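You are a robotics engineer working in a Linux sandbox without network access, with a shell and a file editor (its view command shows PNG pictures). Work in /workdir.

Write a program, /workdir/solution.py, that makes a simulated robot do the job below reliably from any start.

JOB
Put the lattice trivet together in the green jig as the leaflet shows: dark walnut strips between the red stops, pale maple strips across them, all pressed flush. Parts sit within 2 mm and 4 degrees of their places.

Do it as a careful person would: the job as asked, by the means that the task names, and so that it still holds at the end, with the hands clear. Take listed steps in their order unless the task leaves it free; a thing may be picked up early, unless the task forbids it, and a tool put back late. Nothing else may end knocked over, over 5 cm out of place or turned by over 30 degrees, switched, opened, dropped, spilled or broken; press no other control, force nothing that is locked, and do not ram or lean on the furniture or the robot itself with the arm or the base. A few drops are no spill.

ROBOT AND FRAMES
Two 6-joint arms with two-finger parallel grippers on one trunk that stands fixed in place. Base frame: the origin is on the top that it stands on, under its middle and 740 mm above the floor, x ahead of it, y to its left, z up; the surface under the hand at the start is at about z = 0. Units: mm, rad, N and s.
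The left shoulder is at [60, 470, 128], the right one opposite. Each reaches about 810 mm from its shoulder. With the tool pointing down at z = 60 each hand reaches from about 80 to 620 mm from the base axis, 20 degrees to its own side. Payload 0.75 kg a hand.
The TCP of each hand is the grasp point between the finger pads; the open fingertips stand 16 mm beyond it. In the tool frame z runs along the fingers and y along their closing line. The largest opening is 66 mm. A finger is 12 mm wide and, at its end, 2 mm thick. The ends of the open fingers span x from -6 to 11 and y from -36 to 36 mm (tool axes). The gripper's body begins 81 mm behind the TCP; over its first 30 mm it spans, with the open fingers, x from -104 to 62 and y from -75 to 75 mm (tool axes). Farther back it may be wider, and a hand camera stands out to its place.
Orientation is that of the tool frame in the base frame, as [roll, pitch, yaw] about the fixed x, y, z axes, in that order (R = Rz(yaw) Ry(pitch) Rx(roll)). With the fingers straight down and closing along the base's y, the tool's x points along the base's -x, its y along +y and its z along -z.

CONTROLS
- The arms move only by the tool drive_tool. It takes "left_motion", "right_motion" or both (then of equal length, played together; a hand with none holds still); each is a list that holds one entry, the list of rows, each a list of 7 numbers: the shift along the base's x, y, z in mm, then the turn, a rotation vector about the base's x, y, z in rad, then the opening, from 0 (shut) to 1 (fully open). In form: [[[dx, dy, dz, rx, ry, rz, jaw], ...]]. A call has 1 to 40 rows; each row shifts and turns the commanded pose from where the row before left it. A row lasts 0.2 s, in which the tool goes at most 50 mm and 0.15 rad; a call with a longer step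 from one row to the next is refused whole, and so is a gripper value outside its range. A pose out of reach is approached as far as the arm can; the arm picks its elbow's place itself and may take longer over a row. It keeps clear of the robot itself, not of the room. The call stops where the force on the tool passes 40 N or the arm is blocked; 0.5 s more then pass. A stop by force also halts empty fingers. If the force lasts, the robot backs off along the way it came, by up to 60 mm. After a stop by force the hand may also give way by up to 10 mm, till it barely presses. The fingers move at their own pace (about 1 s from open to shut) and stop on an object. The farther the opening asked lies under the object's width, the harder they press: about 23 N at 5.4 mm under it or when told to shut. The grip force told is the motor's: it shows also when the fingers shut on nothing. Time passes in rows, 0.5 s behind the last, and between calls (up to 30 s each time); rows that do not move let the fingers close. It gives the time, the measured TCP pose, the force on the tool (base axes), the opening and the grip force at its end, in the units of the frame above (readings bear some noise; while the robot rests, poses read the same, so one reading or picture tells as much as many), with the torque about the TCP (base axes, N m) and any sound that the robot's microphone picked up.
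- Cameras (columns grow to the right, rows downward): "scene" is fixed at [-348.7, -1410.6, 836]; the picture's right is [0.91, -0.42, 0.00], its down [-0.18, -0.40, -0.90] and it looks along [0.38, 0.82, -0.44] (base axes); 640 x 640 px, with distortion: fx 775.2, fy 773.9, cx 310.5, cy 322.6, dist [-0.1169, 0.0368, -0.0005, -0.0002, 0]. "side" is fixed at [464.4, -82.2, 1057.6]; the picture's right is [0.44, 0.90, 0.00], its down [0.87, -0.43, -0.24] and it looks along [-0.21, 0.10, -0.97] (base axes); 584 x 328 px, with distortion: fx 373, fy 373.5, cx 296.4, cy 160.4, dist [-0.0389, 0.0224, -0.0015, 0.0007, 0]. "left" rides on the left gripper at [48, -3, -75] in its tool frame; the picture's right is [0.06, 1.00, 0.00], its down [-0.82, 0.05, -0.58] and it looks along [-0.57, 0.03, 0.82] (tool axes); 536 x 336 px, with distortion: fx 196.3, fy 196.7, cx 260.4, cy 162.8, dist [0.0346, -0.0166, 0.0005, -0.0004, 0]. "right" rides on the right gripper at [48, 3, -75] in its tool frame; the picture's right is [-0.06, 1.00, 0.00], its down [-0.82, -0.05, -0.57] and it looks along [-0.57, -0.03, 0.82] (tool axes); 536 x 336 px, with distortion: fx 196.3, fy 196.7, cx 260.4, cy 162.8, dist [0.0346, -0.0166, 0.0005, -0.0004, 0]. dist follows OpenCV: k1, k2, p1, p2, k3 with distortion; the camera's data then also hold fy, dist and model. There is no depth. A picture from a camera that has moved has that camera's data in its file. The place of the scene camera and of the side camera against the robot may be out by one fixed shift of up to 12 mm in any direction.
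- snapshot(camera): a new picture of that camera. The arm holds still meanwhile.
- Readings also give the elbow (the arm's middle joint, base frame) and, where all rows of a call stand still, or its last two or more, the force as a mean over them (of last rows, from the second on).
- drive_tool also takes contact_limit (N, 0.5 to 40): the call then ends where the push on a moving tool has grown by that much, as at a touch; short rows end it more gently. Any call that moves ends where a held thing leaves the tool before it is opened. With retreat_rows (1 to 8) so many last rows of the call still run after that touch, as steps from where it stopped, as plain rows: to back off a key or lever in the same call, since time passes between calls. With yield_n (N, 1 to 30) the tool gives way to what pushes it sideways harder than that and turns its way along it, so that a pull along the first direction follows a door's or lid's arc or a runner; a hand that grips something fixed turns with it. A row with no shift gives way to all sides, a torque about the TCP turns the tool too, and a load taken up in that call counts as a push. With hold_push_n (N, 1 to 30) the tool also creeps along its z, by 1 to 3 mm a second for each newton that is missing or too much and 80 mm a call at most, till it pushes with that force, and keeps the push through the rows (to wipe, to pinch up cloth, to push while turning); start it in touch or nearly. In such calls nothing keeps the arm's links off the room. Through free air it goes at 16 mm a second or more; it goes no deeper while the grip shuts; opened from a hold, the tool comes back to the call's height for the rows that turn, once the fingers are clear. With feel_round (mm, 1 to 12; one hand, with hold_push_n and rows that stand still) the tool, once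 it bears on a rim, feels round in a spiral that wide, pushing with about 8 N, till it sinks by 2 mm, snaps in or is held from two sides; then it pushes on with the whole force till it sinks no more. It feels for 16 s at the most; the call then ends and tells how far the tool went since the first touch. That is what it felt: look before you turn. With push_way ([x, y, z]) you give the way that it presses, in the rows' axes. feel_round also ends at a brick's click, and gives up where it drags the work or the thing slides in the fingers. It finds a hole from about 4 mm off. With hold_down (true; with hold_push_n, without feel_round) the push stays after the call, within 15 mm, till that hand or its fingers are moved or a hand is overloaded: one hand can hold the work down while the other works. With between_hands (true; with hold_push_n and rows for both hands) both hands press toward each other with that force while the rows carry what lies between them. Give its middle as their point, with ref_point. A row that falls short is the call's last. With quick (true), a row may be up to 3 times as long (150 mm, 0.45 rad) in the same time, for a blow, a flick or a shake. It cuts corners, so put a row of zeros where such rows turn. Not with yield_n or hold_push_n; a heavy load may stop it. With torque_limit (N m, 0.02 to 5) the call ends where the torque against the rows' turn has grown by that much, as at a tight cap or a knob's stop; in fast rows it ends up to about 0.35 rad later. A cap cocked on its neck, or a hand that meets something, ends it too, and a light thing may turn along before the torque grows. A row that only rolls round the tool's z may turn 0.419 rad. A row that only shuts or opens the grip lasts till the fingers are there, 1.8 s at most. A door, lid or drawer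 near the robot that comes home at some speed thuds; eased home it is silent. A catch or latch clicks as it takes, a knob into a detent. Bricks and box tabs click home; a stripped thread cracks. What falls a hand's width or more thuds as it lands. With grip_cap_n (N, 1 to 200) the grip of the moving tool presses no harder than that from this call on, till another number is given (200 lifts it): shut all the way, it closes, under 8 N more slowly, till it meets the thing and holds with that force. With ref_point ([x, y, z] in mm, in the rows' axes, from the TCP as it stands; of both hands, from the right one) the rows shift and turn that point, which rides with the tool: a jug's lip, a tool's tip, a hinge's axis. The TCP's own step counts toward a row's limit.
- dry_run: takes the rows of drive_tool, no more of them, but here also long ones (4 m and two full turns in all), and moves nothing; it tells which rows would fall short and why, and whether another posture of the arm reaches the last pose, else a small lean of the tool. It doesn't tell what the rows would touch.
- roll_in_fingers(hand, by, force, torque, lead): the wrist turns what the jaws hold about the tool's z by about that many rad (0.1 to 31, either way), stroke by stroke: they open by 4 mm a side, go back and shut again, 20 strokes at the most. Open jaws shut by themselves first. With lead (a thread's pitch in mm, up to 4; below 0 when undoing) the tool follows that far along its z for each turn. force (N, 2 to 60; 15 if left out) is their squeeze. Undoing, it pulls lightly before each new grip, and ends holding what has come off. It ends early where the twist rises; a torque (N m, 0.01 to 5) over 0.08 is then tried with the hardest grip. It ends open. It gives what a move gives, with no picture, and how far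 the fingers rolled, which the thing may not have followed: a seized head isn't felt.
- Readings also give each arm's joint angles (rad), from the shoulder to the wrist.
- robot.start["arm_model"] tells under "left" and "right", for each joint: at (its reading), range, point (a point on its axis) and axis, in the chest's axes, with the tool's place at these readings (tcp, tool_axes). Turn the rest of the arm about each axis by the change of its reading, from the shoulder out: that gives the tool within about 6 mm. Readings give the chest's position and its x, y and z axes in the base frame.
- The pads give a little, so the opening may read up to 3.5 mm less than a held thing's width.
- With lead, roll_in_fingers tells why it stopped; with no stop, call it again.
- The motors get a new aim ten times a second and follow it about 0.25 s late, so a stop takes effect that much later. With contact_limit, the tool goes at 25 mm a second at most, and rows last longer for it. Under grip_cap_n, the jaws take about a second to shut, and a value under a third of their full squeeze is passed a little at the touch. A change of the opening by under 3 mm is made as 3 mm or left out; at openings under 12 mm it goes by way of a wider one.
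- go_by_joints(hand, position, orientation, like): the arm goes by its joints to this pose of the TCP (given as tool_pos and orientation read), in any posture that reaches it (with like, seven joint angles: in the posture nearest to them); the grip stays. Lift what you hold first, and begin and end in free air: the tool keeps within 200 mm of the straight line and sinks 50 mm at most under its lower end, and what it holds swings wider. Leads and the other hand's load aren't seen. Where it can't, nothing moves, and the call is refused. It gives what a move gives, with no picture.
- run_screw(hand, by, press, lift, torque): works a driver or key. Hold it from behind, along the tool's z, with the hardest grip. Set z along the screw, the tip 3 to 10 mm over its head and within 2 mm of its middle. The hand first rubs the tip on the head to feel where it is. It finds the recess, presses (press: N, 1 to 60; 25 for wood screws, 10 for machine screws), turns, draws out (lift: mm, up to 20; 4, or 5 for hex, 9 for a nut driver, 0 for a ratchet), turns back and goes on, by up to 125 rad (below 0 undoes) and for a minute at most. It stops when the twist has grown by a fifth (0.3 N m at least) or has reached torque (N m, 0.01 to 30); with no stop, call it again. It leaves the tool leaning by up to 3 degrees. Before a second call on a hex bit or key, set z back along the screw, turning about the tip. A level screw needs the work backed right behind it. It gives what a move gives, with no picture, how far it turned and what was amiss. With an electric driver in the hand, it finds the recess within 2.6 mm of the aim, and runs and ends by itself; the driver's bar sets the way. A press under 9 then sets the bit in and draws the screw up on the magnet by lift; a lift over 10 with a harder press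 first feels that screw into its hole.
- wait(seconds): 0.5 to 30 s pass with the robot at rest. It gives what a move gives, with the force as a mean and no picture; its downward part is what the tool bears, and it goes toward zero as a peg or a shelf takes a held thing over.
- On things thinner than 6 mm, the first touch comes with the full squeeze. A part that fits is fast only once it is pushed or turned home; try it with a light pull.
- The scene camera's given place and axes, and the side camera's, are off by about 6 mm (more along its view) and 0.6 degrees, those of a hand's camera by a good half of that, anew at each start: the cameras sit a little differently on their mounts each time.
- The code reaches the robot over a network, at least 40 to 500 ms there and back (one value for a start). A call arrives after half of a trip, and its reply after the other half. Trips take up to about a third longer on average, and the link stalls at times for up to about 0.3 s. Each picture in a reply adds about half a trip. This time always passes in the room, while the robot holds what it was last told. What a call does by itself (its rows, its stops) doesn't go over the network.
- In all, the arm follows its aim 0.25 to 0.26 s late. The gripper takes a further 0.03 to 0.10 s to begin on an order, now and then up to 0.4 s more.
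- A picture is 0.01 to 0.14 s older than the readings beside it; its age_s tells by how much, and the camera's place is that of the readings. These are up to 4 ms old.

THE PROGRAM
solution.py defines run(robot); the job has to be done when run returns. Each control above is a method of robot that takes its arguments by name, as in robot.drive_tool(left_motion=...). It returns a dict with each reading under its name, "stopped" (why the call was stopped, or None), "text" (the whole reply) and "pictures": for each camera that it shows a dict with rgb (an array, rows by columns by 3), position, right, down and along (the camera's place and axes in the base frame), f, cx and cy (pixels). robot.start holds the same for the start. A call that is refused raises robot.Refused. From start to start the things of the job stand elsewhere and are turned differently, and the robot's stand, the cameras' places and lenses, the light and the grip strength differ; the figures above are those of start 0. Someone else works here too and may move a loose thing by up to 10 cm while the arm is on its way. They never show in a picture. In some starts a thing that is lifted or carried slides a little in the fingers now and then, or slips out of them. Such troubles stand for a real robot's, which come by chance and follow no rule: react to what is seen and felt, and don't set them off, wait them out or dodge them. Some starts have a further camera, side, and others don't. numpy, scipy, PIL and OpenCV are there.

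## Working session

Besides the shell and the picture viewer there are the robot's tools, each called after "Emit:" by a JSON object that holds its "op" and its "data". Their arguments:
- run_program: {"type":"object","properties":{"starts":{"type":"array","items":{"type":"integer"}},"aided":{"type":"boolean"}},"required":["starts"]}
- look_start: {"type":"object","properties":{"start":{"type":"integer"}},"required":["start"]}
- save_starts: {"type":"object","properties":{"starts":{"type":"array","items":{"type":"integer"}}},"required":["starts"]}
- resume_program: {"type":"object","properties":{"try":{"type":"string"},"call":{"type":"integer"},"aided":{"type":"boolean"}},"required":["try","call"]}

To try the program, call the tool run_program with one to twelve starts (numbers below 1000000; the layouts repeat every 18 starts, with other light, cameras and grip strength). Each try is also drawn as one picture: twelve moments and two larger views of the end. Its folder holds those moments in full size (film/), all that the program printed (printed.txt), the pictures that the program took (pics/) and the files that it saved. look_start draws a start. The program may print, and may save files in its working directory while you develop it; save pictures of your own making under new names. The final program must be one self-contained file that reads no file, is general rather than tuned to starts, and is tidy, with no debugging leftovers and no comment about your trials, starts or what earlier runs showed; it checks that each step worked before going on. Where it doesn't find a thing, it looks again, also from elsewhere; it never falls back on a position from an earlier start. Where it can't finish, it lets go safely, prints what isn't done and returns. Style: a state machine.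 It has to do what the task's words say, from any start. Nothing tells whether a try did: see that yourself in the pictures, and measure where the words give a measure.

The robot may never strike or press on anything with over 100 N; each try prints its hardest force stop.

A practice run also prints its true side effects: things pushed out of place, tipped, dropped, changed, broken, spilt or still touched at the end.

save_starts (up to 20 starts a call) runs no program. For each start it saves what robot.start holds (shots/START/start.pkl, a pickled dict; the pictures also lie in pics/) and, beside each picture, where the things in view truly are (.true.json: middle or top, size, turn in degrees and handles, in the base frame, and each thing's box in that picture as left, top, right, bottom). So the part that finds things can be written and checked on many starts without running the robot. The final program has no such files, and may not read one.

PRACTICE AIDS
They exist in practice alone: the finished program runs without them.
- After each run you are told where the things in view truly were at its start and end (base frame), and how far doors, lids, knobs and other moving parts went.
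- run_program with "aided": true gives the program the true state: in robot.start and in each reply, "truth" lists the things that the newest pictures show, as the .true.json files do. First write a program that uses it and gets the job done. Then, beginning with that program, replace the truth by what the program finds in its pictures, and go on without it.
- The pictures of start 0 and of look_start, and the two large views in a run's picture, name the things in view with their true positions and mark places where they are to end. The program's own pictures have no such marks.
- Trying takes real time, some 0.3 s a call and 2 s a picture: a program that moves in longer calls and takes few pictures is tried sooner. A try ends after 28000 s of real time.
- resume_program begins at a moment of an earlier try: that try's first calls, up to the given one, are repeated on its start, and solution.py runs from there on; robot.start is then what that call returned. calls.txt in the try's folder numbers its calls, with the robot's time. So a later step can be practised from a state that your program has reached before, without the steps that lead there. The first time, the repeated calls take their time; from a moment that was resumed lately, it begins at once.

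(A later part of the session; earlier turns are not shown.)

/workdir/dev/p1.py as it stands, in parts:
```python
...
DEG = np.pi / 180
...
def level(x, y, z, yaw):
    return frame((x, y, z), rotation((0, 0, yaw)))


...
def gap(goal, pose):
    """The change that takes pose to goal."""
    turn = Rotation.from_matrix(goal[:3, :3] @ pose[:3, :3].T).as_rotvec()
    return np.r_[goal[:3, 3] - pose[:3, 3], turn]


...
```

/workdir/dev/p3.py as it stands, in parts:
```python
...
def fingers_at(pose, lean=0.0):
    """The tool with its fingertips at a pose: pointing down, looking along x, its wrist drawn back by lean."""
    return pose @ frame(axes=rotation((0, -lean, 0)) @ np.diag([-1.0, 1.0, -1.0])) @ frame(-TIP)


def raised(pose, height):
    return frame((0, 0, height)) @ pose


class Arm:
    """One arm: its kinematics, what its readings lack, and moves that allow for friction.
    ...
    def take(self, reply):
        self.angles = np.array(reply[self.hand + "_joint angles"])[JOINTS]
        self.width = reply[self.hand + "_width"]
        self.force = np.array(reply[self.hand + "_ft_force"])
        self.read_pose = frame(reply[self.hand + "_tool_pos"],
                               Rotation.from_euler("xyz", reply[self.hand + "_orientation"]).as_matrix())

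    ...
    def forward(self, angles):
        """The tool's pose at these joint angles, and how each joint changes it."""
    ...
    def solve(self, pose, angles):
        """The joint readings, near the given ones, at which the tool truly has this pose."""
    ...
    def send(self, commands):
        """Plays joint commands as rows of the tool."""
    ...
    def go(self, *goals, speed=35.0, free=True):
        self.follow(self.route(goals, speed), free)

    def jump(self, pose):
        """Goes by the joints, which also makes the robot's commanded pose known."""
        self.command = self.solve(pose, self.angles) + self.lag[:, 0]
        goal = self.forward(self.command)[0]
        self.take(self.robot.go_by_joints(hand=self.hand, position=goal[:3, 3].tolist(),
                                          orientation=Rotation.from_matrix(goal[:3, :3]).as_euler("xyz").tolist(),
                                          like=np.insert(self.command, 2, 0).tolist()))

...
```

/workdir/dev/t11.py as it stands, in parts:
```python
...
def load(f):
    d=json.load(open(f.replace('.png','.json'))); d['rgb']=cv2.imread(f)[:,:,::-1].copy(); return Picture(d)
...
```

View /workdir/tmp/a.png

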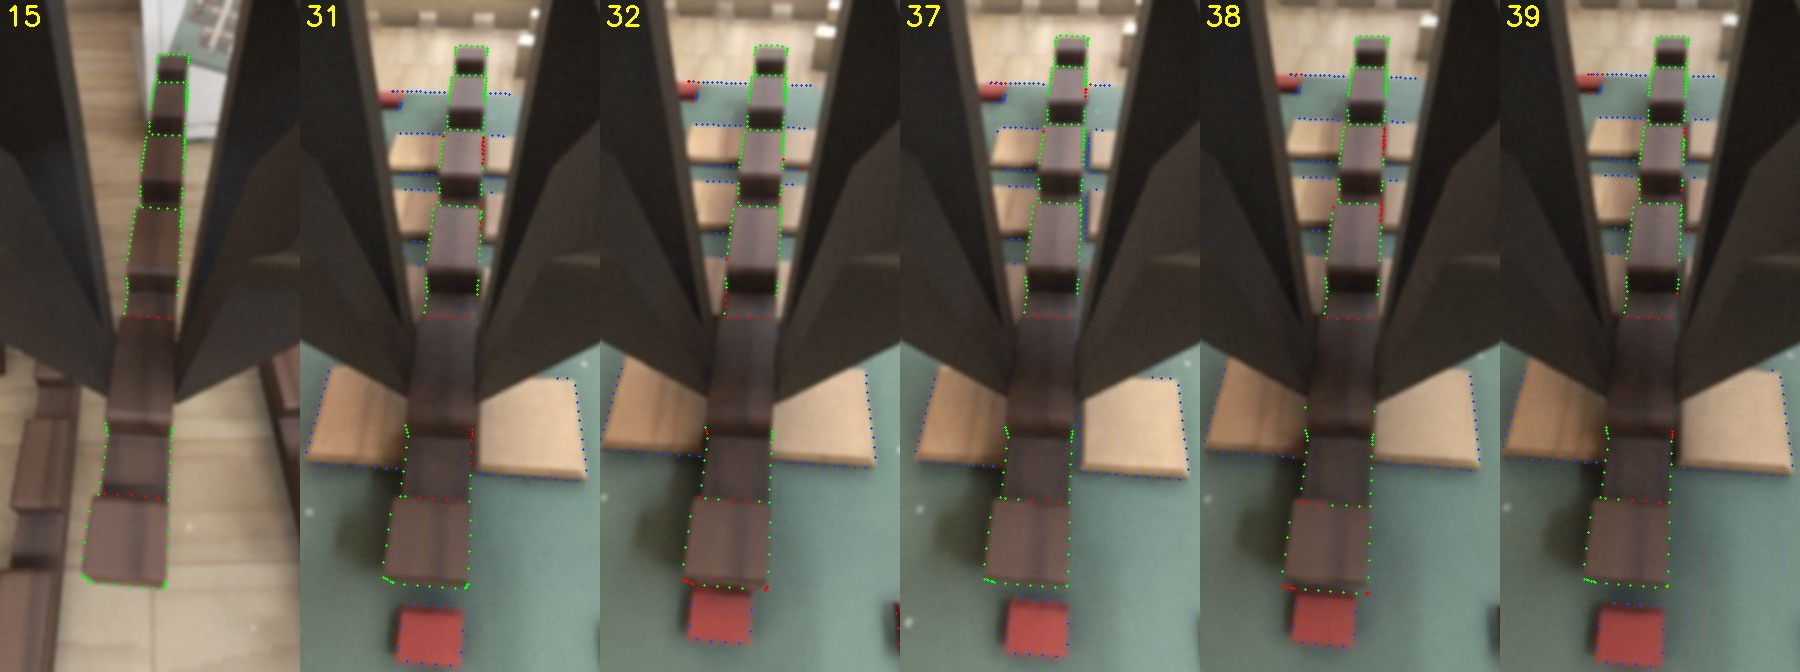

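```bash
cd /workdir/dev && cat > probe3.py <<'EOF'
def run(robot):
    np.set_printoptions(precision=1, suppress=True, linewidth=200)
    arms = [Arm(robot, "left"), Arm(robot, "right")]
    rest = lambda arm: fingers_at(level(*(arm.shoulder[:2] + (220, -20 * arm.side)), 170, 0))
    for arm in arms: arm.jump(rest(arm))
    K = np.array([1, 1, 1, 170, 170, 170])
    for arm, targets in ((arms[0], [(280, 40, -90), (360, 0, -90)]), (arms[1], [(220, -60, 0), (260, -20, 0)])):
        for x, y, yaw in targets:
            pose = fingers_at(level(x, y, 75, yaw * DEG))
            arm.go(raised(pose, 25))
            print(arm.hand, x, y, "lag", arm.lag.T * 1000)
            for variant, (rise, least, rows) in enumerate(((10, 8e-3, 4), (10, 15e-3, 8))):
                goal = arm.solve(pose, arm.angles)
                down = goal - arm.solve(raised(pose, rise), goal)
                way = np.sign(down)
                run_up = way * np.maximum(abs(down), least)
                bias = arm.lag[:, 0] + 0.85 * way * arm.lag[:, 1]
                print(" variant", variant, "down", down * 1000)
                for cycle in range(5):
                    back = goal + bias - run_up - 2 * way * arm.lag[:, 1]
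                    cmds = [(arm.command + back) / 2, back, back] + [goal + bias - run_up * (1 - s) for s in np.sin(np.linspace(0, np.pi / 2, rows + 1))]
                    arm.send(cmds)
                    first = gap(arm.read_pose, pose) * K
                    arm.take(robot.wait(seconds=0.5))
                    e = gap(arm.read_pose, pose)
                    ej = np.linalg.solve(arm.forward(arm.angles)[1], e)
                    print("   ", cycle, first, e * K, "joints", ej * 1000)
                    if cycle < 4: bias = bias - ej * (1 if cycle == 0 else 0.7)
                low = raised(pose, -10)
                g2 = arm.solve(low, goal)
                arm.send([goal + bias + (g2 - goal) * s for s in (0.25, 0.5, 0.75, 1)])
                print("    descent", gap(arm.read_pose, low) * K, "bias", bias * 1000)
                arm.go(raised(pose, 20))
        arm.go(raised(pose, 50), rest(arm))
EOF
cat p1.py p2.py p3.py probe3.py > ../solution.py
```

```text
(no output)
```

Emit:
{"op": "run_program", "data": {"starts": [20,29], "aided": true}}

```text
start 20: the program ran to its end; ended at 231 s after 104 calls; force stops 0; side effects: none; picture: runs/010_start20/film.png
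truly, at the start (base frame, mm): long walnut strip middle [188.0, 138.0, 9.0], turned 10.0 degrees; long walnut strip middle [276.0, 240.0, 9.0], turned -5.0 degrees; long walnut strip middle [226.0, 282.0, 9.0], turned -1.0 degrees; short walnut strip middle [212.0, 198.0, 9.0], turned 1.0 degrees; short walnut strip middle [304.0, 324.0, 9.0], turned 11.0 degrees; long maple strip middle [143.0, -183.0, 9.0], turned -10.0 degrees; long maple strip middle [267.0, -279.0, 9.0], turned 0.0 degrees; long maple strip middle [208.0, -340.0, 9.0], turned 0.0 degrees; short maple strip middle [175.0, -237.0, 9.0], turned -6.0 degrees; short maple strip middle [340.0, -470.0, 9.0], turned -120.0 degrees; leaflet middle [517.0, 42.0, 133.0], turned -86.0 degrees; buffing cloth middle [290.0, 515.0, 21.0], its own corners [[301.0, 512.0, 1.0], [313.0, 589.0, 1.0], [217.0, 529.0, 1.0], [255.0, 395.0, 10.0]], 19% lying open
truly, at the end (base frame, mm): long walnut strip middle [188.0, 138.0, 9.0], turned 10.0 degrees; long walnut strip middle [276.0, 240.0, 9.0], turned -5.0 degrees; long walnut strip middle [226.0, 282.0, 9.0], turned -1.0 degrees; short walnut strip middle [212.0, 198.0, 9.0], turned 1.0 degrees; short walnut strip middle [304.0, 324.0, 9.0], turned 11.0 degrees; long maple strip middle [143.0, -183.0, 9.0], turned -10.0 degrees; long maple strip middle [267.0, -279.0, 9.0], turned 0.0 degrees; long maple strip middle [208.0, -340.0, 9.0], turned 0.0 degrees; short maple strip middle [175.0, -237.0, 9.0], turned -6.0 degrees; short maple strip middle [340.0, -470.0, 9.0], turned -120.0 degrees; buffing cloth middle [290.0, 515.0, 21.0], its own corners [[301.0, 512.0, 1.0], [313.0, 589.0, 1.0], [217.0, 529.0, 1.0], [255.0, 395.0, 10.0]], 19% lying open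; tread board middle [146.0, -736.0, 9.0], turned -1.0 degrees
1 -0.  -0.3] joints [ 1.6 -1.2 -1.   0.2  1.6  3.1]
    3 [-0.5 -0.3  0.3  0.3 -0.5 -0.1] [-0.6 -0.4  0.  -0.1 -0.2 -0.1] joints [ 1.4 -1.9  2.9 -1.1 -1.   2.2]
    4 [ 0.4  0.   0.6 -0.3  0.3  0.1] [ 0.3  0.3 -0.1 -0.3  0.3  0.1] joints [-1.   2.7 -3.9  1.3  3.4 -2. ]
    descent [ 0.6  0.7  0.5 -0.3  0.3  0.1] bias [-6.8 -5.4 -5.   4.1 -0.7 -6.7]
 variant 1 down [ -0.   10.6  18.8   0.  -29.3  -0. ]
    0 [-1.2  1.7  2.6  1.5 -0.2  1.1] [-1.1  1.5  2.3  1.1 -0.2  1.1] joints [ 2.9 -3.4 -2.7  1.6 -0.3 -4.3]
    1 [ 0.3  0.   0.7  0.6 -0.3 -0.6] [ 0.3 -0.2  0.4  0.3 -0.3 -0.6] joints [-0.2 -2.1  1.8 -1.4 -2.   3.8]
    2 [-0.5  0.   0.9  0.3 -0.3 -0.3] [-0.5 -0.2  0.6  0.1 -0.  -0.3] joints [ 0.8 -2.2  1.3  0.2  0.4  2.3]
    3 [ 0.5  0.9  0.  -0.1 -0.3  0.6] [ 0.6  0.8 -0.3 -0.1 -0.3  0.6] joints [ 0.3  3.3 -4.  -2.2  0.6 -2.5]
    4 [ 0.4  0.2  0.8  0.6 -0.3 -0.4] [ 0.4  0.   0.4  0.3 -0.  -0.4] joints [-1.1 -0.9  0.   0.6 -0.6  1.3]
    descent [ 0.2 -0.2  0.9  0.3 -0.  -0.4] bias [-7.4 -6.7 -1.6  4.3 -2.5 -5.1]
right 260 -20 lag [[ -1.  -18.  -13.4  -1.4   0.7  -2.3]
 [  4.1  10.9   6.    3.2   2.    3.8]]
 variant 0 down [ -0.    7.8  20.9   0.  -28.7  -0. ]
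    0 [-0.6  1.2  1.7  0.6 -0.8  0.6] [-0.6  1.1  1.2  0.6 -0.5  0.6] joints [ 2.5 -1.5 -1.6 -1.3 -1.4 -0.8]
    1 [ 0.3  0.5  1.  -0.3  0.3 -0.1] [ 0.3  0.3  0.6 -0.6  0.3 -0.1] joints [-0.4  3.9 -8.7  0.4  8.9  0.1]
    2 [ 1.1  0.5  0.5  0.3 -0.  -0.1] [ 1.1  0.4  0.1  0.3 -0.  -0.1] joints [-2.   1.8 -3.4  0.7  0.2 -1.7]
    3 [-0.2  0.1 -1.1  0.3 -0.  -0.1] [-0.1 -0.1 -1.4  0.3 -0.  -0.1] joints [-0.2 -0.3  5.4  0.7 -6.5  0.1]
    4 [-0.4 -0.1  1.  -0.3 -0.3  0.1] [-0.4 -0.3  0.6 -0.3 -0.3  0.1] joints [ 1.5 -1.6  0.7 -2.5  1.6  1.6]
    descent [-0.3 -0.7  0.8 -0.3 -0.3  0.1] bias [ -5.2 -11.   -2.    1.4  -1.3  -3.7]
 variant 1 down [ -0.    7.8  20.9   0.  -28.7  -0. ]
    0 [-0.2  1.1  1.9  1.5 -1.   0.8] [-0.2  0.9  1.5  1.1 -1.   0.8] joints [ 2.2 -4.7  2.8 -2.8 -6.6 -1.8]
    1 [-0.3  1.1  0.  -0.3  0.5 -0.1] [ 0.   0.8 -0.7 -0.6  0.9 -0.1] joints [-0.6  7.1 -9.6  3.2  7.8 -0.7]
    2 [-0.6  0.7  0.7  0.3  0.   0.1] [-0.6  0.6  0.3  0.3  0.   0.1] joints [ 1.3 -0.2 -0.7  0.7 -0.6  0.8]
    3 [-0.3  0.1 -0.8 -0.3 -0.3 -0.3] [-0.3 -0.1 -1.1 -0.6 -0.3 -0.3] joints [ 1.8  1.9  0.5 -3.4  0.   4.2]
    4 [ 0.  -0.5 -1.  -0.1 -0.   0.6] [ 0.1 -0.6 -1.2 -0.1 -0.   0.6] joints [-0.6 -0.5  5.  -0.2 -4.1 -4.2]
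    descent [ 0.7  0.3  0.6  0.6 -0.3  0.6] bias [ -7.1 -11.5  -5.    1.8   1.9  -6.8]

start 29: the program ran to its end; ended at 217 s after 104 calls; force stops 0; side effects: none; picture: runs/010_start29/film.png
truly, at the start (base frame, mm): long walnut strip middle [298.0, 96.0, 9.0], turned -173.0 degrees; long walnut strip middle [286.0, 191.0, 9.0], turned 178.0 degrees; long walnut strip middle [363.0, 234.0, 9.0], turned 177.0 degrees; short walnut strip middle [296.0, 146.0, 9.0], turned 4.0 degrees; short walnut strip middle [391.0, 315.0, 9.0], turned 17.0 degrees; long maple strip middle [321.0, -236.0, 9.0], turned 0.0 degrees; long maple strip middle [212.0, -336.0, 9.0], turned 1.0 degrees; long maple strip middle [267.0, -405.0, 9.0], turned -17.0 degrees; short maple strip middle [228.0, -277.0, 9.0], turned 5.0 degrees; short maple strip middle [408.0, -511.0, 9.0], turned 152.0 degrees; leaflet middle [567.0, -61.0, 133.0], turned -89.0 degrees; buffing cloth middle [340.0, 465.0, 21.0], its own corners [[351.0, 462.0, 1.0], [363.0, 539.0, 1.0], [267.0, 479.0, 1.0], [305.0, 345.0, 10.0]], 19% lying open
truly, at the end (base frame, mm): long walnut strip middle [298.0, 96.0, 9.0], turned -173.0 degrees; long walnut strip middle [286.0, 191.0, 9.0], turned 178.0 degrees; long walnut strip middle [363.0, 234.0, 9.0], turned 177.0 degrees; short walnut strip middle [296.0, 146.0, 9.0], turned 4.0 degrees; short walnut strip middle [391.0, 315.0, 9.0], turned 17.0 degrees; long maple strip middle [321.0, -236.0, 9.0], turned 0.0 degrees; long maple strip middle [212.0, -336.0, 9.0], turned 1.0 degrees; long maple strip middle [267.0, -405.0, 9.0], turned -17.0 degrees; short maple strip middle [228.0, -277.0, 9.0], turned 5.0 degrees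; short maple strip middle [408.0, -511.0, 9.0], turned 152.0 degrees; buffing cloth middle [340.0, 465.0, 21.0], its own corners [[351.0, 462.0, 1.0], [363.0, 539.0, 1.0], [267.0, 479.0, 1.0], [305.0, 345.0, 10.0]], 19% lying open; tread board middle [196.0, -786.0, 9.0], turned -1.0 degrees; cork rubbing block middle [466.0, 810.0, 25.0], turned -70.0 degrees
1 -0.3  0.3] joints [ 3.4  1.  -4.1 -1.7  1.8  2.4]
    3 [ 0.6 -0.2  1.  -0.1  0.  -0.1] [ 0.4 -0.3  0.8 -0.1  0.  -0.1] joints [-1.  -0.9 -1.4 -0.2  2.8 -0.5]
    4 [ 0.1 -0.9  1.3  0.3  0.9  0.3] [-0.1 -1.   1.   0.3  0.9  0.3] joints [-3.  -3.9  2.5  5.5  1.8 -6.4]
    descent [0.2 0.6 0.7 0.3 0.9 0.3] bias [ 4.6 -6.8 -1.9  4.8 -2.5 -6.1]
 variant 1 down [  0.   10.5  18.8   0.  -29.3  -0. ]
    0 [ 1.5  1.   2.6 -0.3 -0.3  0.1] [ 1.3  1.   2.3 -0.3 -0.3  0.1] joints [ -0.8   2.5 -11.9  -2.6  10.2  -0.6]
    1 [ 0.4 -0.2  1.7  1.3  0.3 -0.6] [ 0.3 -0.3  1.4  1.3  0.3 -0.6] joints [-3.  -6.   4.5  5.  -4.7 -1. ]
    2 [-1.   0.4 -0.3 -0.3 -0.   0.1] [-1.2  0.2 -0.6 -0.6 -0.   0.3] joints [ 3.3  2.  -0.9 -1.4  2.3  2.2]
    3 [ 1.6  0.5  0.2  0.6  0.3 -0.3] [ 1.4  0.4 -0.1  0.3  0.3 -0.1] joints [-3.7  2.5 -3.5  2.6  0.3 -4. ]
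    4 [ 0.  -0.9 -0.5 -0.3  0.  -0.3] [-0.2 -0.9 -0.9 -0.6  0.  -0.3] joints [ 0.3  0.2  2.8 -1.4  0.3  2.3]
    descent [0.2 0.7 0.6 0.1 0.  0.1] bias [ 8.5 -8.7 -0.5 -1.  -4.1 -1.2]
right 260 -20 lag [[ -0.1 -17.9 -16.4  -1.2   5.4   2.1]
 [  4.4  11.9   6.    0.9   2.    3.5]]
 variant 0 down [  0.    7.8  21.    0.  -28.8  -0. ]
    0 [ 2.2  0.3  2.6  0.1 -0.5 -0.8] [ 2.1  0.2  2.3 -0.3 -0.5 -0.8] joints [ -2.3   2.2 -11.5  -3.5   9.6   3. ]
    1 [ 0.2 -1.6 -2.2  0.3 -0.  -0.3] [ 0.  -1.6 -2.5  0.3  0.3 -0.3] joints [ -2.3  -3.5  14.5   2.6 -11.6  -1.4]
    2 [ 0.3  0.8  0.9 -0.3  0.5 -0.3] [ 0.1  0.8  0.7 -0.3  0.5  0.1] joints [-0.4  4.2 -9.5  2.1  8.  -1.4]
    3 [-0.1  0.5  0.6  0.3 -0.7 -0.1] [-0.2  0.4  0.1  0.3 -0.7  0.3] joints [ 1.9 -1.3  1.9 -3.1 -3.7  1. ]
    4 [ 0.6  0.5  1.2  0.6 -0.3 -0.6] [ 0.3  0.5  0.9  0.6 -0.3 -0.6] joints [ 0.  -1.6 -0.3 -0.4 -2.1  3.7]
    descent [ 0.3  1.4  1.7  1.  -0.3 -0.6] bias [ 6.5 -9.5 -4.7  1.9 -0.8 -2.6]
 variant 1 down [  0.    7.8  21.    0.  -28.8  -0. ]
    0 [ 2.4 -0.2  2.5  0.8 -0.  -1.1] [ 2.3 -0.2  2.1  0.8 -0.  -1.1] joints [-5.2 -1.9 -3.9  1.9  1.7  1. ]
    1 [-0.3 -0.9 -0.7 -1.1 -0.3  0.1] [-0.6 -0.7 -0.9 -1.5 -0.3  0.1] joints [ 2.7  2.6 -1.3 -5.5  5.7  3.3]
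    2 [ 1.   0.7  0.9  0.1 -0.3 -0.3] [ 0.8  0.7  0.6  0.1 -0.3 -0.3] joints [-0.2  2.2 -5.7 -1.7  2.3  1.7]
    3 [ 0.5  0.2  0.2  1.  -0.8  0.3] [ 0.3  0.2 -0.1  1.  -0.5  0.3] joints [-0.2 -3.4  6.1 -0.4 -9.  -1.7]
    4 [-0.2 -0.2 -0.5 -0.3  0.  -0.3] [-0.4 -0.3 -0.8 -0.6  0.  -0.1] joints [ 1.1  1.5  0.3 -1.5  1.5  2. ]
    descent [-0.7  0.1  0.5  0.1 -0.3 -0.1] bias [  7.2 -10.   -5.5   3.    3.1  -5.2]
```

```bash
cd /workdir; cat runs/010_start20/printed.txt | head -34
```

```text
left 280 40 lag [[  5.8 -18.  -11.4  -0.1  -3.8  -1.3]
 [  4.    9.    6.    2.    2.    4. ]]
 variant 0 down [ -0.    8.3  20.4  -0.  -28.7   0. ]
    0 [-3.1 -4.4  2.5 -1.7 -0.1 -2.3] [-3.1 -4.1  2.1 -1.7 -0.1 -2.3] joints [ 7.7 -0.1 -7.   4.3 -2.  -7.1]
    1 [ 0.6  0.5 -0.5  0.  -0.3  0. ] [ 0.7  0.7 -0.9  0.3 -0.3  0.2] joints [-1.   0.5  2.3 -2.4 -1.7  0.8]
    2 [-0.5 -0.3  0.4 -0.3  0.3  0. ] [-0.5 -0.1  0.1 -0.   0.3  0. ] joints [ 0.4 -0.1 -0.2  1.5  1.   0.3]
    3 [ 1.3 -0.2  1.4  0.  -0.3  0.2] [ 1.4  0.   1.   0.3 -0.1  0.5] joints [-2.   2.4 -7.5 -1.5  6.6  1.6]
    4 [-0.3  0.8  0.6 -0.2 -0.3  0. ] [-0.3  1.1  0.3 -0.2 -0.3  0. ] joints [-0.1 -5.3  7.8 -1.  -4.1  0.4]
    descent [ 0.4  0.7  1.3 -0.2 -0.6  0. ] bias [ -3.6 -12.3   4.5  -4.4  -7.6   7.4]
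 variant 1 down [ -0.    8.3  20.4  -0.  -28.7   0. ]
    0 [-3.2 -4.1  4.4 -2.   0.1 -2.7] [-3.  -3.9  4.1 -1.9  0.1 -2.3] joints [ 6.9 -2.6 -9.7  5.6  2.7 -8.2]
    1 [-0.3  0.3  0.7 -0.9  0.1  0.4] [-0.2  0.6  0.3 -0.7  0.1  0.4] joints [-1.1 -4.8  7.   2.2 -5.6  0.6]
    2 [ 0.  -0.1 -0.2 -0.3  0.1  0. ] [ 0.   0.1 -0.5 -0.   0.1  0.4] joints [-0.2  0.3  1.3  0.4 -1.4  1.9]
    3 [ 0.1 -0.8  1.1  0.5 -1.  -1. ] [ 0.2 -0.5  0.7  0.8 -1.  -1. ] joints [ 3.1  2.6 -6.7 -7.5  6.  -1. ]
    4 [-0.3  0.2  0.1 -0.7  0.6  0.5] [-0.3  0.5 -0.3 -0.7  0.6  0.5] joints [-2.  -3.1  6.3  5.2 -5.1 -0.1]
    descent [ 0.5  0.3  0.4 -0.7  0.3  0.9] bias [-5.7 -8.9  0.5 -3.1 -5.5  9.3]
left 360 0 lag [[ -3.5 -17.  -17.    1.5  -1.3  -2.8]
 [  4.2  10.3   6.1   2.2   2.    4. ]]
 variant 0 down [ -0.   -1.6  36.4   0.  -34.8   0. ]
    0 [ 0.9 -1.2 -4.8  0.3  0.3 -0.8] [ 0.9 -1.  -4.6  0.3  0.3 -0.8] joints [-0.5 11.6 -6.4  0.2 -2.7 -5.3]
    1 [-0.2  0.   0.2 -0.5  0.6  0.2] [-0.1  0.2  0.3 -0.5  0.6  0.2] joints [-1.7 -2.1  3.   4.6 -1.5 -0.5]
    2 [ 0.6  1.2  0.7  0.  -0.3  0.4] [ 0.7  1.3  1.  -0.   0.1  0.4] joints [-2.4 -4.2  4.4  0.3 -0.  -0.2]
    3 [-0.4 -1.6  1.4 -0.8 -0.3  0. ] [-0.2 -1.4  1.4 -0.8 -0.1  0. ] joints [ 0.9  1.2 -6.9  2.2  1.1  1.1]
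    4 [-0.5  0.   2.7  0.7 -0.6 -0.3] [-0.4  0.2  2.7  0.7 -0.6 -0.1] joints [ 2.3 -0.3 -8.5 -5.2 10.2  1.3]
    descent [-0.2  0.2  2.1  0.3 -0.6 -0.1] bias [ -4.3 -33.8  -5.8  -1.9  -0.1   5.6]
 variant 1 down [ -0.   -1.6  36.4   0.  -34.8   0. ]
    0 [ 0.8 -2.1 -3.7  0.5 -0.6 -1.5] [ 0.8 -1.9 -3.5  0.5 -0.6 -1.5] joints [  2.3  13.6 -13.8  -4.6   0.8  -6.6]
    1 [-0.1  0.6 -0.7  0.  -0.1  0.4] [-0.1  0.8 -0.5  0.  -0.1  0.4] joints [-0.4 -4.9 10.9 -0.5 -6.3  1.8]
    2 [-0.5  0.1  1.9  0.   0.3 -0.3] [-0.3  0.   2.1 -0.3  0.3  0. ] joints [-0.4 -1.9 -3.5  2.4  4.5 -0.2]
    3 [-0.3 -0.1 -1.3 -0.   0.6  0.4] [-0.3  0.1 -1.1 -0.   0.6  0.4] joints [-0.7  0.8  2.1  3.  -1.   1.5]
    4 [-0.1 -0.6 -1.2  0.9 -0.3  0.2] [-0.5  0.2 -1.6  0.9 -0.3  0.2] joints [ 2.   1.4  2.7 -4.  -0.7  3.2]
    descent [ 0.2 -1.   1.4 -0.5 -0.1  0.5] bias [ -6.9 -35.3  -6.9   2.1   0.1   5. ]
right 220 -60 lag [[ -0.5 -16.8  -8.4   3.3  -2.7  -3.4]
 [  4.    9.    6.    2.    2.    4. ]]
```

```bash
cd /workdir/dev && cat > probe3.py <<'EOF'
def run(robot):
    np.set_printoptions(precision=1, suppress=True, linewidth=200)
    arms = [Arm(robot, "left"), Arm(robot, "right")]
    rest = lambda arm: fingers_at(level(*(arm.shoulder[:2] + (220, -20 * arm.side)), 170, 0))
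    for arm in arms: arm.jump(rest(arm))
    K = np.array([1, 1, 1, 1000, 1000, 1000])
    arm = arms[0]
    pose = fingers_at(level(280, 40, 75, -90 * DEG))
    arm.go(raised(pose, 25))
    arm.go(pose)
    base = arm.command.copy(); ref = arm.angles
    def show(tag):
        print(tag, gap(arm.read_pose, pose) * K, "read-fk", gap(arm.read_pose, arm.forward(arm.angles)[0]) * K, "joints", (arm.angles - ref) * 1000)
    down = base - arm.solve(raised(pose, 20), base) + (arm.solve(pose, base) - base)
    down = np.sign(down) * np.maximum(abs(down), 0.025)
    for cycle in range(10):
        arm.send([base - down / 2, base - down, base - down] + [base - down * (1 - s) for s in (.3, .6, .85, 1, 1)]); show("same")
    for cycle in range(6):
        arm.send([base]); show("zero")
    for cycle in range(8):
        base = base + np.array([0, 0, 0, 0, 0, 0.]) + 1e-3 * np.sign(down) * np.array([1, 0, 0, 0, 0, 1])
        arm.send([base]); show("step")
    for cycle in range(6):
        arm.send([base - down / 2, base - down, base - down]); arm.send([base - down * (1 - s) for s in (.3, .6, .85, 1, 1)]); show("two ")
EOF
cat p1.py p2.py p3.py probe3.py > ../solution.py
```

```text
(no output)
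```

Emit:
{"op": "run_program", "data": {"starts": [20], "aided": true}}

```text
start 20: the program ran to its end; ended at 73 s after 40 calls; force stops 0; side effects: none; picture: runs/011_start20/film.png
truly, at the start (base frame, mm): long walnut strip middle [188.0, 138.0, 9.0], turned 10.0 degrees; long walnut strip middle [276.0, 240.0, 9.0], turned -5.0 degrees; long walnut strip middle [226.0, 282.0, 9.0], turned -1.0 degrees; short walnut strip middle [212.0, 198.0, 9.0], turned 1.0 degrees; short walnut strip middle [304.0, 324.0, 9.0], turned 11.0 degrees; long maple strip middle [143.0, -183.0, 9.0], turned -10.0 degrees; long maple strip middle [267.0, -279.0, 9.0], turned 0.0 degrees; long maple strip middle [208.0, -340.0, 9.0], turned 0.0 degrees; short maple strip middle [175.0, -237.0, 9.0], turned -6.0 degrees; short maple strip middle [340.0, -470.0, 9.0], turned -120.0 degrees; leaflet middle [517.0, 42.0, 133.0], turned -86.0 degrees; buffing cloth middle [290.0, 515.0, 21.0], its own corners [[301.0, 512.0, 1.0], [313.0, 589.0, 1.0], [217.0, 529.0, 1.0], [255.0, 395.0, 10.0]], 19% lying open
truly, at the end (base frame, mm): long walnut strip middle [188.0, 138.0, 9.0], turned 10.0 degrees; long walnut strip middle [276.0, 240.0, 9.0], turned -5.0 degrees; long walnut strip middle [226.0, 282.0, 9.0], turned -1.0 degrees; short walnut strip middle [212.0, 198.0, 9.0], turned 1.0 degrees; short walnut strip middle [304.0, 324.0, 9.0], turned 11.0 degrees; long maple strip middle [143.0, -183.0, 9.0], turned -10.0 degrees; long maple strip middle [267.0, -279.0, 9.0], turned 0.0 degrees; long maple strip middle [208.0, -340.0, 9.0], turned 0.0 degrees; short maple strip middle [175.0, -237.0, 9.0], turned -6.0 degrees; short maple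 strip middle [340.0, -470.0, 9.0], turned -120.0 degrees; leaflet middle [517.0, 42.0, 133.0], turned -86.0 degrees; tread board middle [146.0, -736.0, 9.0], turned -1.0 degrees
7 -24.8] read-fk [-0.3  0.  -0.6  1.5  2.3  0.2] joints [14.  0.  0.  4. -4. -9.]
same [ -5.6  -5.9   2.7  -7.    3.7 -25.8] read-fk [ 0.3  0.2 -0.5  1.9  0.1  2.1] joints [ 13.   0.  -3.   9.   1. -14.]
zero [ -5.6  -5.7   2.4  -7.    3.7 -25.8] read-fk [ 0.5  0.1  0.5 -0.8 -1.2  0.1] joints [ 13.   2.  -2.   9.   1. -12.]
zero [ -5.6  -5.5   1.8  -7.    3.7 -25.8] read-fk [ 0.4  0.4 -0.1  0.1 -0.8  0. ] joints [ 13.   2.  -2.   9.   0. -12.]
zero [ -5.6  -5.4   1.6  -5.    3.7 -25.8] read-fk [ 0.   0.4 -0.3  1.3  0.9  0.5] joints [ 13.   2.  -2.   7.   0. -12.]
zero [ -5.5  -5.2   1.3  -4.9   4.7 -25.8] read-fk [ 0.4  0.1 -0.  -0.5  1.   0.5] joints [ 13.   2.   0.   7.   0. -12.]
zero [ -5.4  -5.    0.9  -2.9   4.6 -25.8] read-fk [ 0.5  0.3 -0.4  1.5  1.   0.5] joints [ 13.   2.   0.   7.   0. -12.]
zero [ -4.7  -4.6   0.2  -2.    0.4 -23.8] read-fk [ 0.7  0.3 -0.5  1.1 -0.6  1.2] joints [ 13.   2.   2.   4.  -2. -10.]
step [ -4.7  -4.4  -0.1  -2.    1.6 -23.8] read-fk [ 0.8  0.3 -0.5  0.2  0.1  1.2] joints [ 13.   2.   3.   4.  -2. -10.]
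step [ -3.8  -4.   -0.2  -0.   -3.6 -15.8] read-fk [-0.  -0.2 -0.6  0.  -0.7 -1.6] joints [11.  2.  3. -1. -2.  0.]
step [ -3.8  -3.9  -0.4   2.   -1.6 -15.8] read-fk [ 0.  -0.2  0.1  0.2  0.4 -1.6] joints [11.  4.  3. -1. -2.  0.]
step [ -3.7  -3.8  -0.5   2.   -1.6 -15.8] read-fk [ 0.1 -0.1  0.   0.2  0.4 -1.6] joints [11.  4.  3. -1. -2.  0.]
step [ -3.7  -3.8  -0.7   2.   -1.6 -15.8] read-fk [ 0.1 -0.1 -0.2  0.2  0.4 -1.6] joints [11.  4.  3. -1. -2.  0.]
step [ -3.6  -3.5  -1.    2.   -1.6 -10.8] read-fk [ 0.4 -0.3  0.1 -1.5 -0.5 -0.6] joints [11.  4.  5. -1. -2.  4.]
step [-3.3 -3.3 -1.1  2.  -1.6 -8.8] read-fk [0.6 0.3 0.  0.2 0.4 1.4] joints [11.  4.  5. -1. -4.  4.]
step [-1.8 -2.8 -1.1  2.  -1.6 -6.8] read-fk [ 0.3 -0.1  0.   0.2  0.4 -0.6] joints [ 7.  4.  5. -1. -4.  4.]
two  [-1.4 -3.4  1.9 -5.   3.6 -8.8] read-fk [ 0.2  0.5 -1.   3.   1.8 -0.5] joints [ 4.  0. -2.  7.  0. -3.]
two  [-2.7 -3.9  1.4 -3.   1.6 -6.8] read-fk [ 0.3 -0.3  0.1 -0.3 -0.7 -0. ] joints [7. 2. 0. 5. 1. 2.]
two  [-2.2 -3.5  2.  -3.   3.6 -6.8] read-fk [ 0.2  0.1 -0.9  1.5  2.2  1. ] joints [ 6.  0. -2.  5.  3.  0.]
two  [-2.3 -4.3  1.7 -7.   1.6 -4.8] read-fk [ 0.3 -0.1 -0.6  1.  -0.2  0.5] joints [ 6.  0.  0.  7. -2.  2.]
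two  [-2.3 -4.4  3.1 -7.   1.6 -6.8] read-fk [ 0.2 -0.  -0.1  1.  -0.2  0.5] joints [ 6.  0. -3.  7.  1.  0.]
two  [-1.9 -2.9  1.7 -5.   1.6 -8.8] read-fk [0.7 0.3 0.4 0.3 0.6 1. ] joints [ 6. -1.  5.  5. -4. -2.]
```

```bash
cd /workdir; head -10 runs/011_start20/printed.txt; python - <<'EOF'
import pickle,numpy as np
L=pickle.load(open('runs/005_start20/log.pkl','rb'))
print(type(L),len(L)); 
for e in L[:6]:
    r=e[-1] if isinstance(e,(tuple,list)) else e
    if isinstance(r,dict): print({k:v for k,v in r.items() if k.startswith('left_j') or k.startswith('left_t') or k.startswith('right_j')})
EOF
```

```text
same [ -4.1  -5.3   1.9  -2.   -3.6 -27.8] read-fk [ 0.6  0.   0.7 -1.1 -0.2 -0.6] joints [ 14.   4.  -3.  -1.   1. -10.]
same [ -4.6  -5.6   0.7  -5.   -0.5 -22.8] read-fk [ 0.5  0.3 -0.2  0.3 -1.5  2. ] joints [ 13.   4.  -2.   5.  -2. -10.]
same [ -4.5  -5.2  -0.2  -3.   -0.6 -27.8] read-fk [ 0.6  0.4  0.1  1.9 -0.7  1.2] joints [ 13.   4.   2.   4.  -6. -14.]
same [ -5.6  -5.    2.1  -5.    0.7 -24.8] read-fk [ 0.3 -0.   0.2 -0.1  0.5  0.2] joints [14. -1.  3.  4. -2. -9.]
same [ -6.2  -3.9  -0.7  -4.    0.6 -24.8] read-fk [ 0.2  0.1  0.  -0.9 -0.4  0.2] joints [14. -1. 12.  4. -9. -9.]
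same [ -5.1  -5.2   1.6  -2.   -1.6 -25.8] read-fk [ 0.2  0.2 -0.3  1.1 -0.4  0.7] joints [ 14.   2.  -2.   2.   1. -10.]
same [ -5.4  -4.8   1.7  -4.    1.6 -22.8] read-fk [ 0.2  0.2 -0.6  0.5  0.2 -1. ] joints [13.  0.  0.  5.  1. -7.]
same [ -5.6  -5.9   1.6  -7.    0.7 -20.8] read-fk [-0.   0.2 -0.7  1.9  1.4 -0. ] joints [14.  0.  0.  5. -4. -5.]
same [ -5.7  -6.    1.7  -7.    0.7 -24.8] read-fk [-0.3  0.  -0.6  1.5  2.3  0.2] joints [14.  0.  0.  4. -4. -9.]
same [ -5.6  -5.9   2.7  -7.    3.7 -25.8] read-fk [ 0.3  0.2 -0.5  1.9  0.1  2.1] joints [ 13.   0.  -3.   9.   1. -14.]
<class 'list'> 102
{'left_tool_pos': [302.9, 183.2, 275.0], 'left_joint angles': [0.867, 0.086, 0.0, 1.307, 0.0, 1.77, 0.862], 'right_joint angles': [0.946, 0.473, 0.0, 0.96, 0.002, 1.731, 0.939]}
{'left_tool_pos': [231.0, 449.6, 207.1], 'left_joint angles': [0.106, -0.628, 0.0, 2.196, 0.01, 1.574, 0.108], 'right_joint angles': [0.946, 0.471, 0.0, 0.96, 0.0, 1.731, 0.939]}
{'left_tool_pos': [230.7, 450.0, 206.3], 'left_joint angles': [0.101, -0.63, 0.0, 2.199, 0.012, 1.571, 0.103], 'right_joint angles': [0.771, -0.344, 0.0, 1.916, 0.183, 1.744, 0.789]}
{}
{'left_tool_pos': [230.5, 450.1, 206.0], 'left_joint angles': [0.101, -0.63, 0.0, 2.201, 0.012, 1.571, 0.103], 'right_joint angles': [0.77, -0.347, 0.0, 1.92, 0.185, 1.745, 0.789]}
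{}
```

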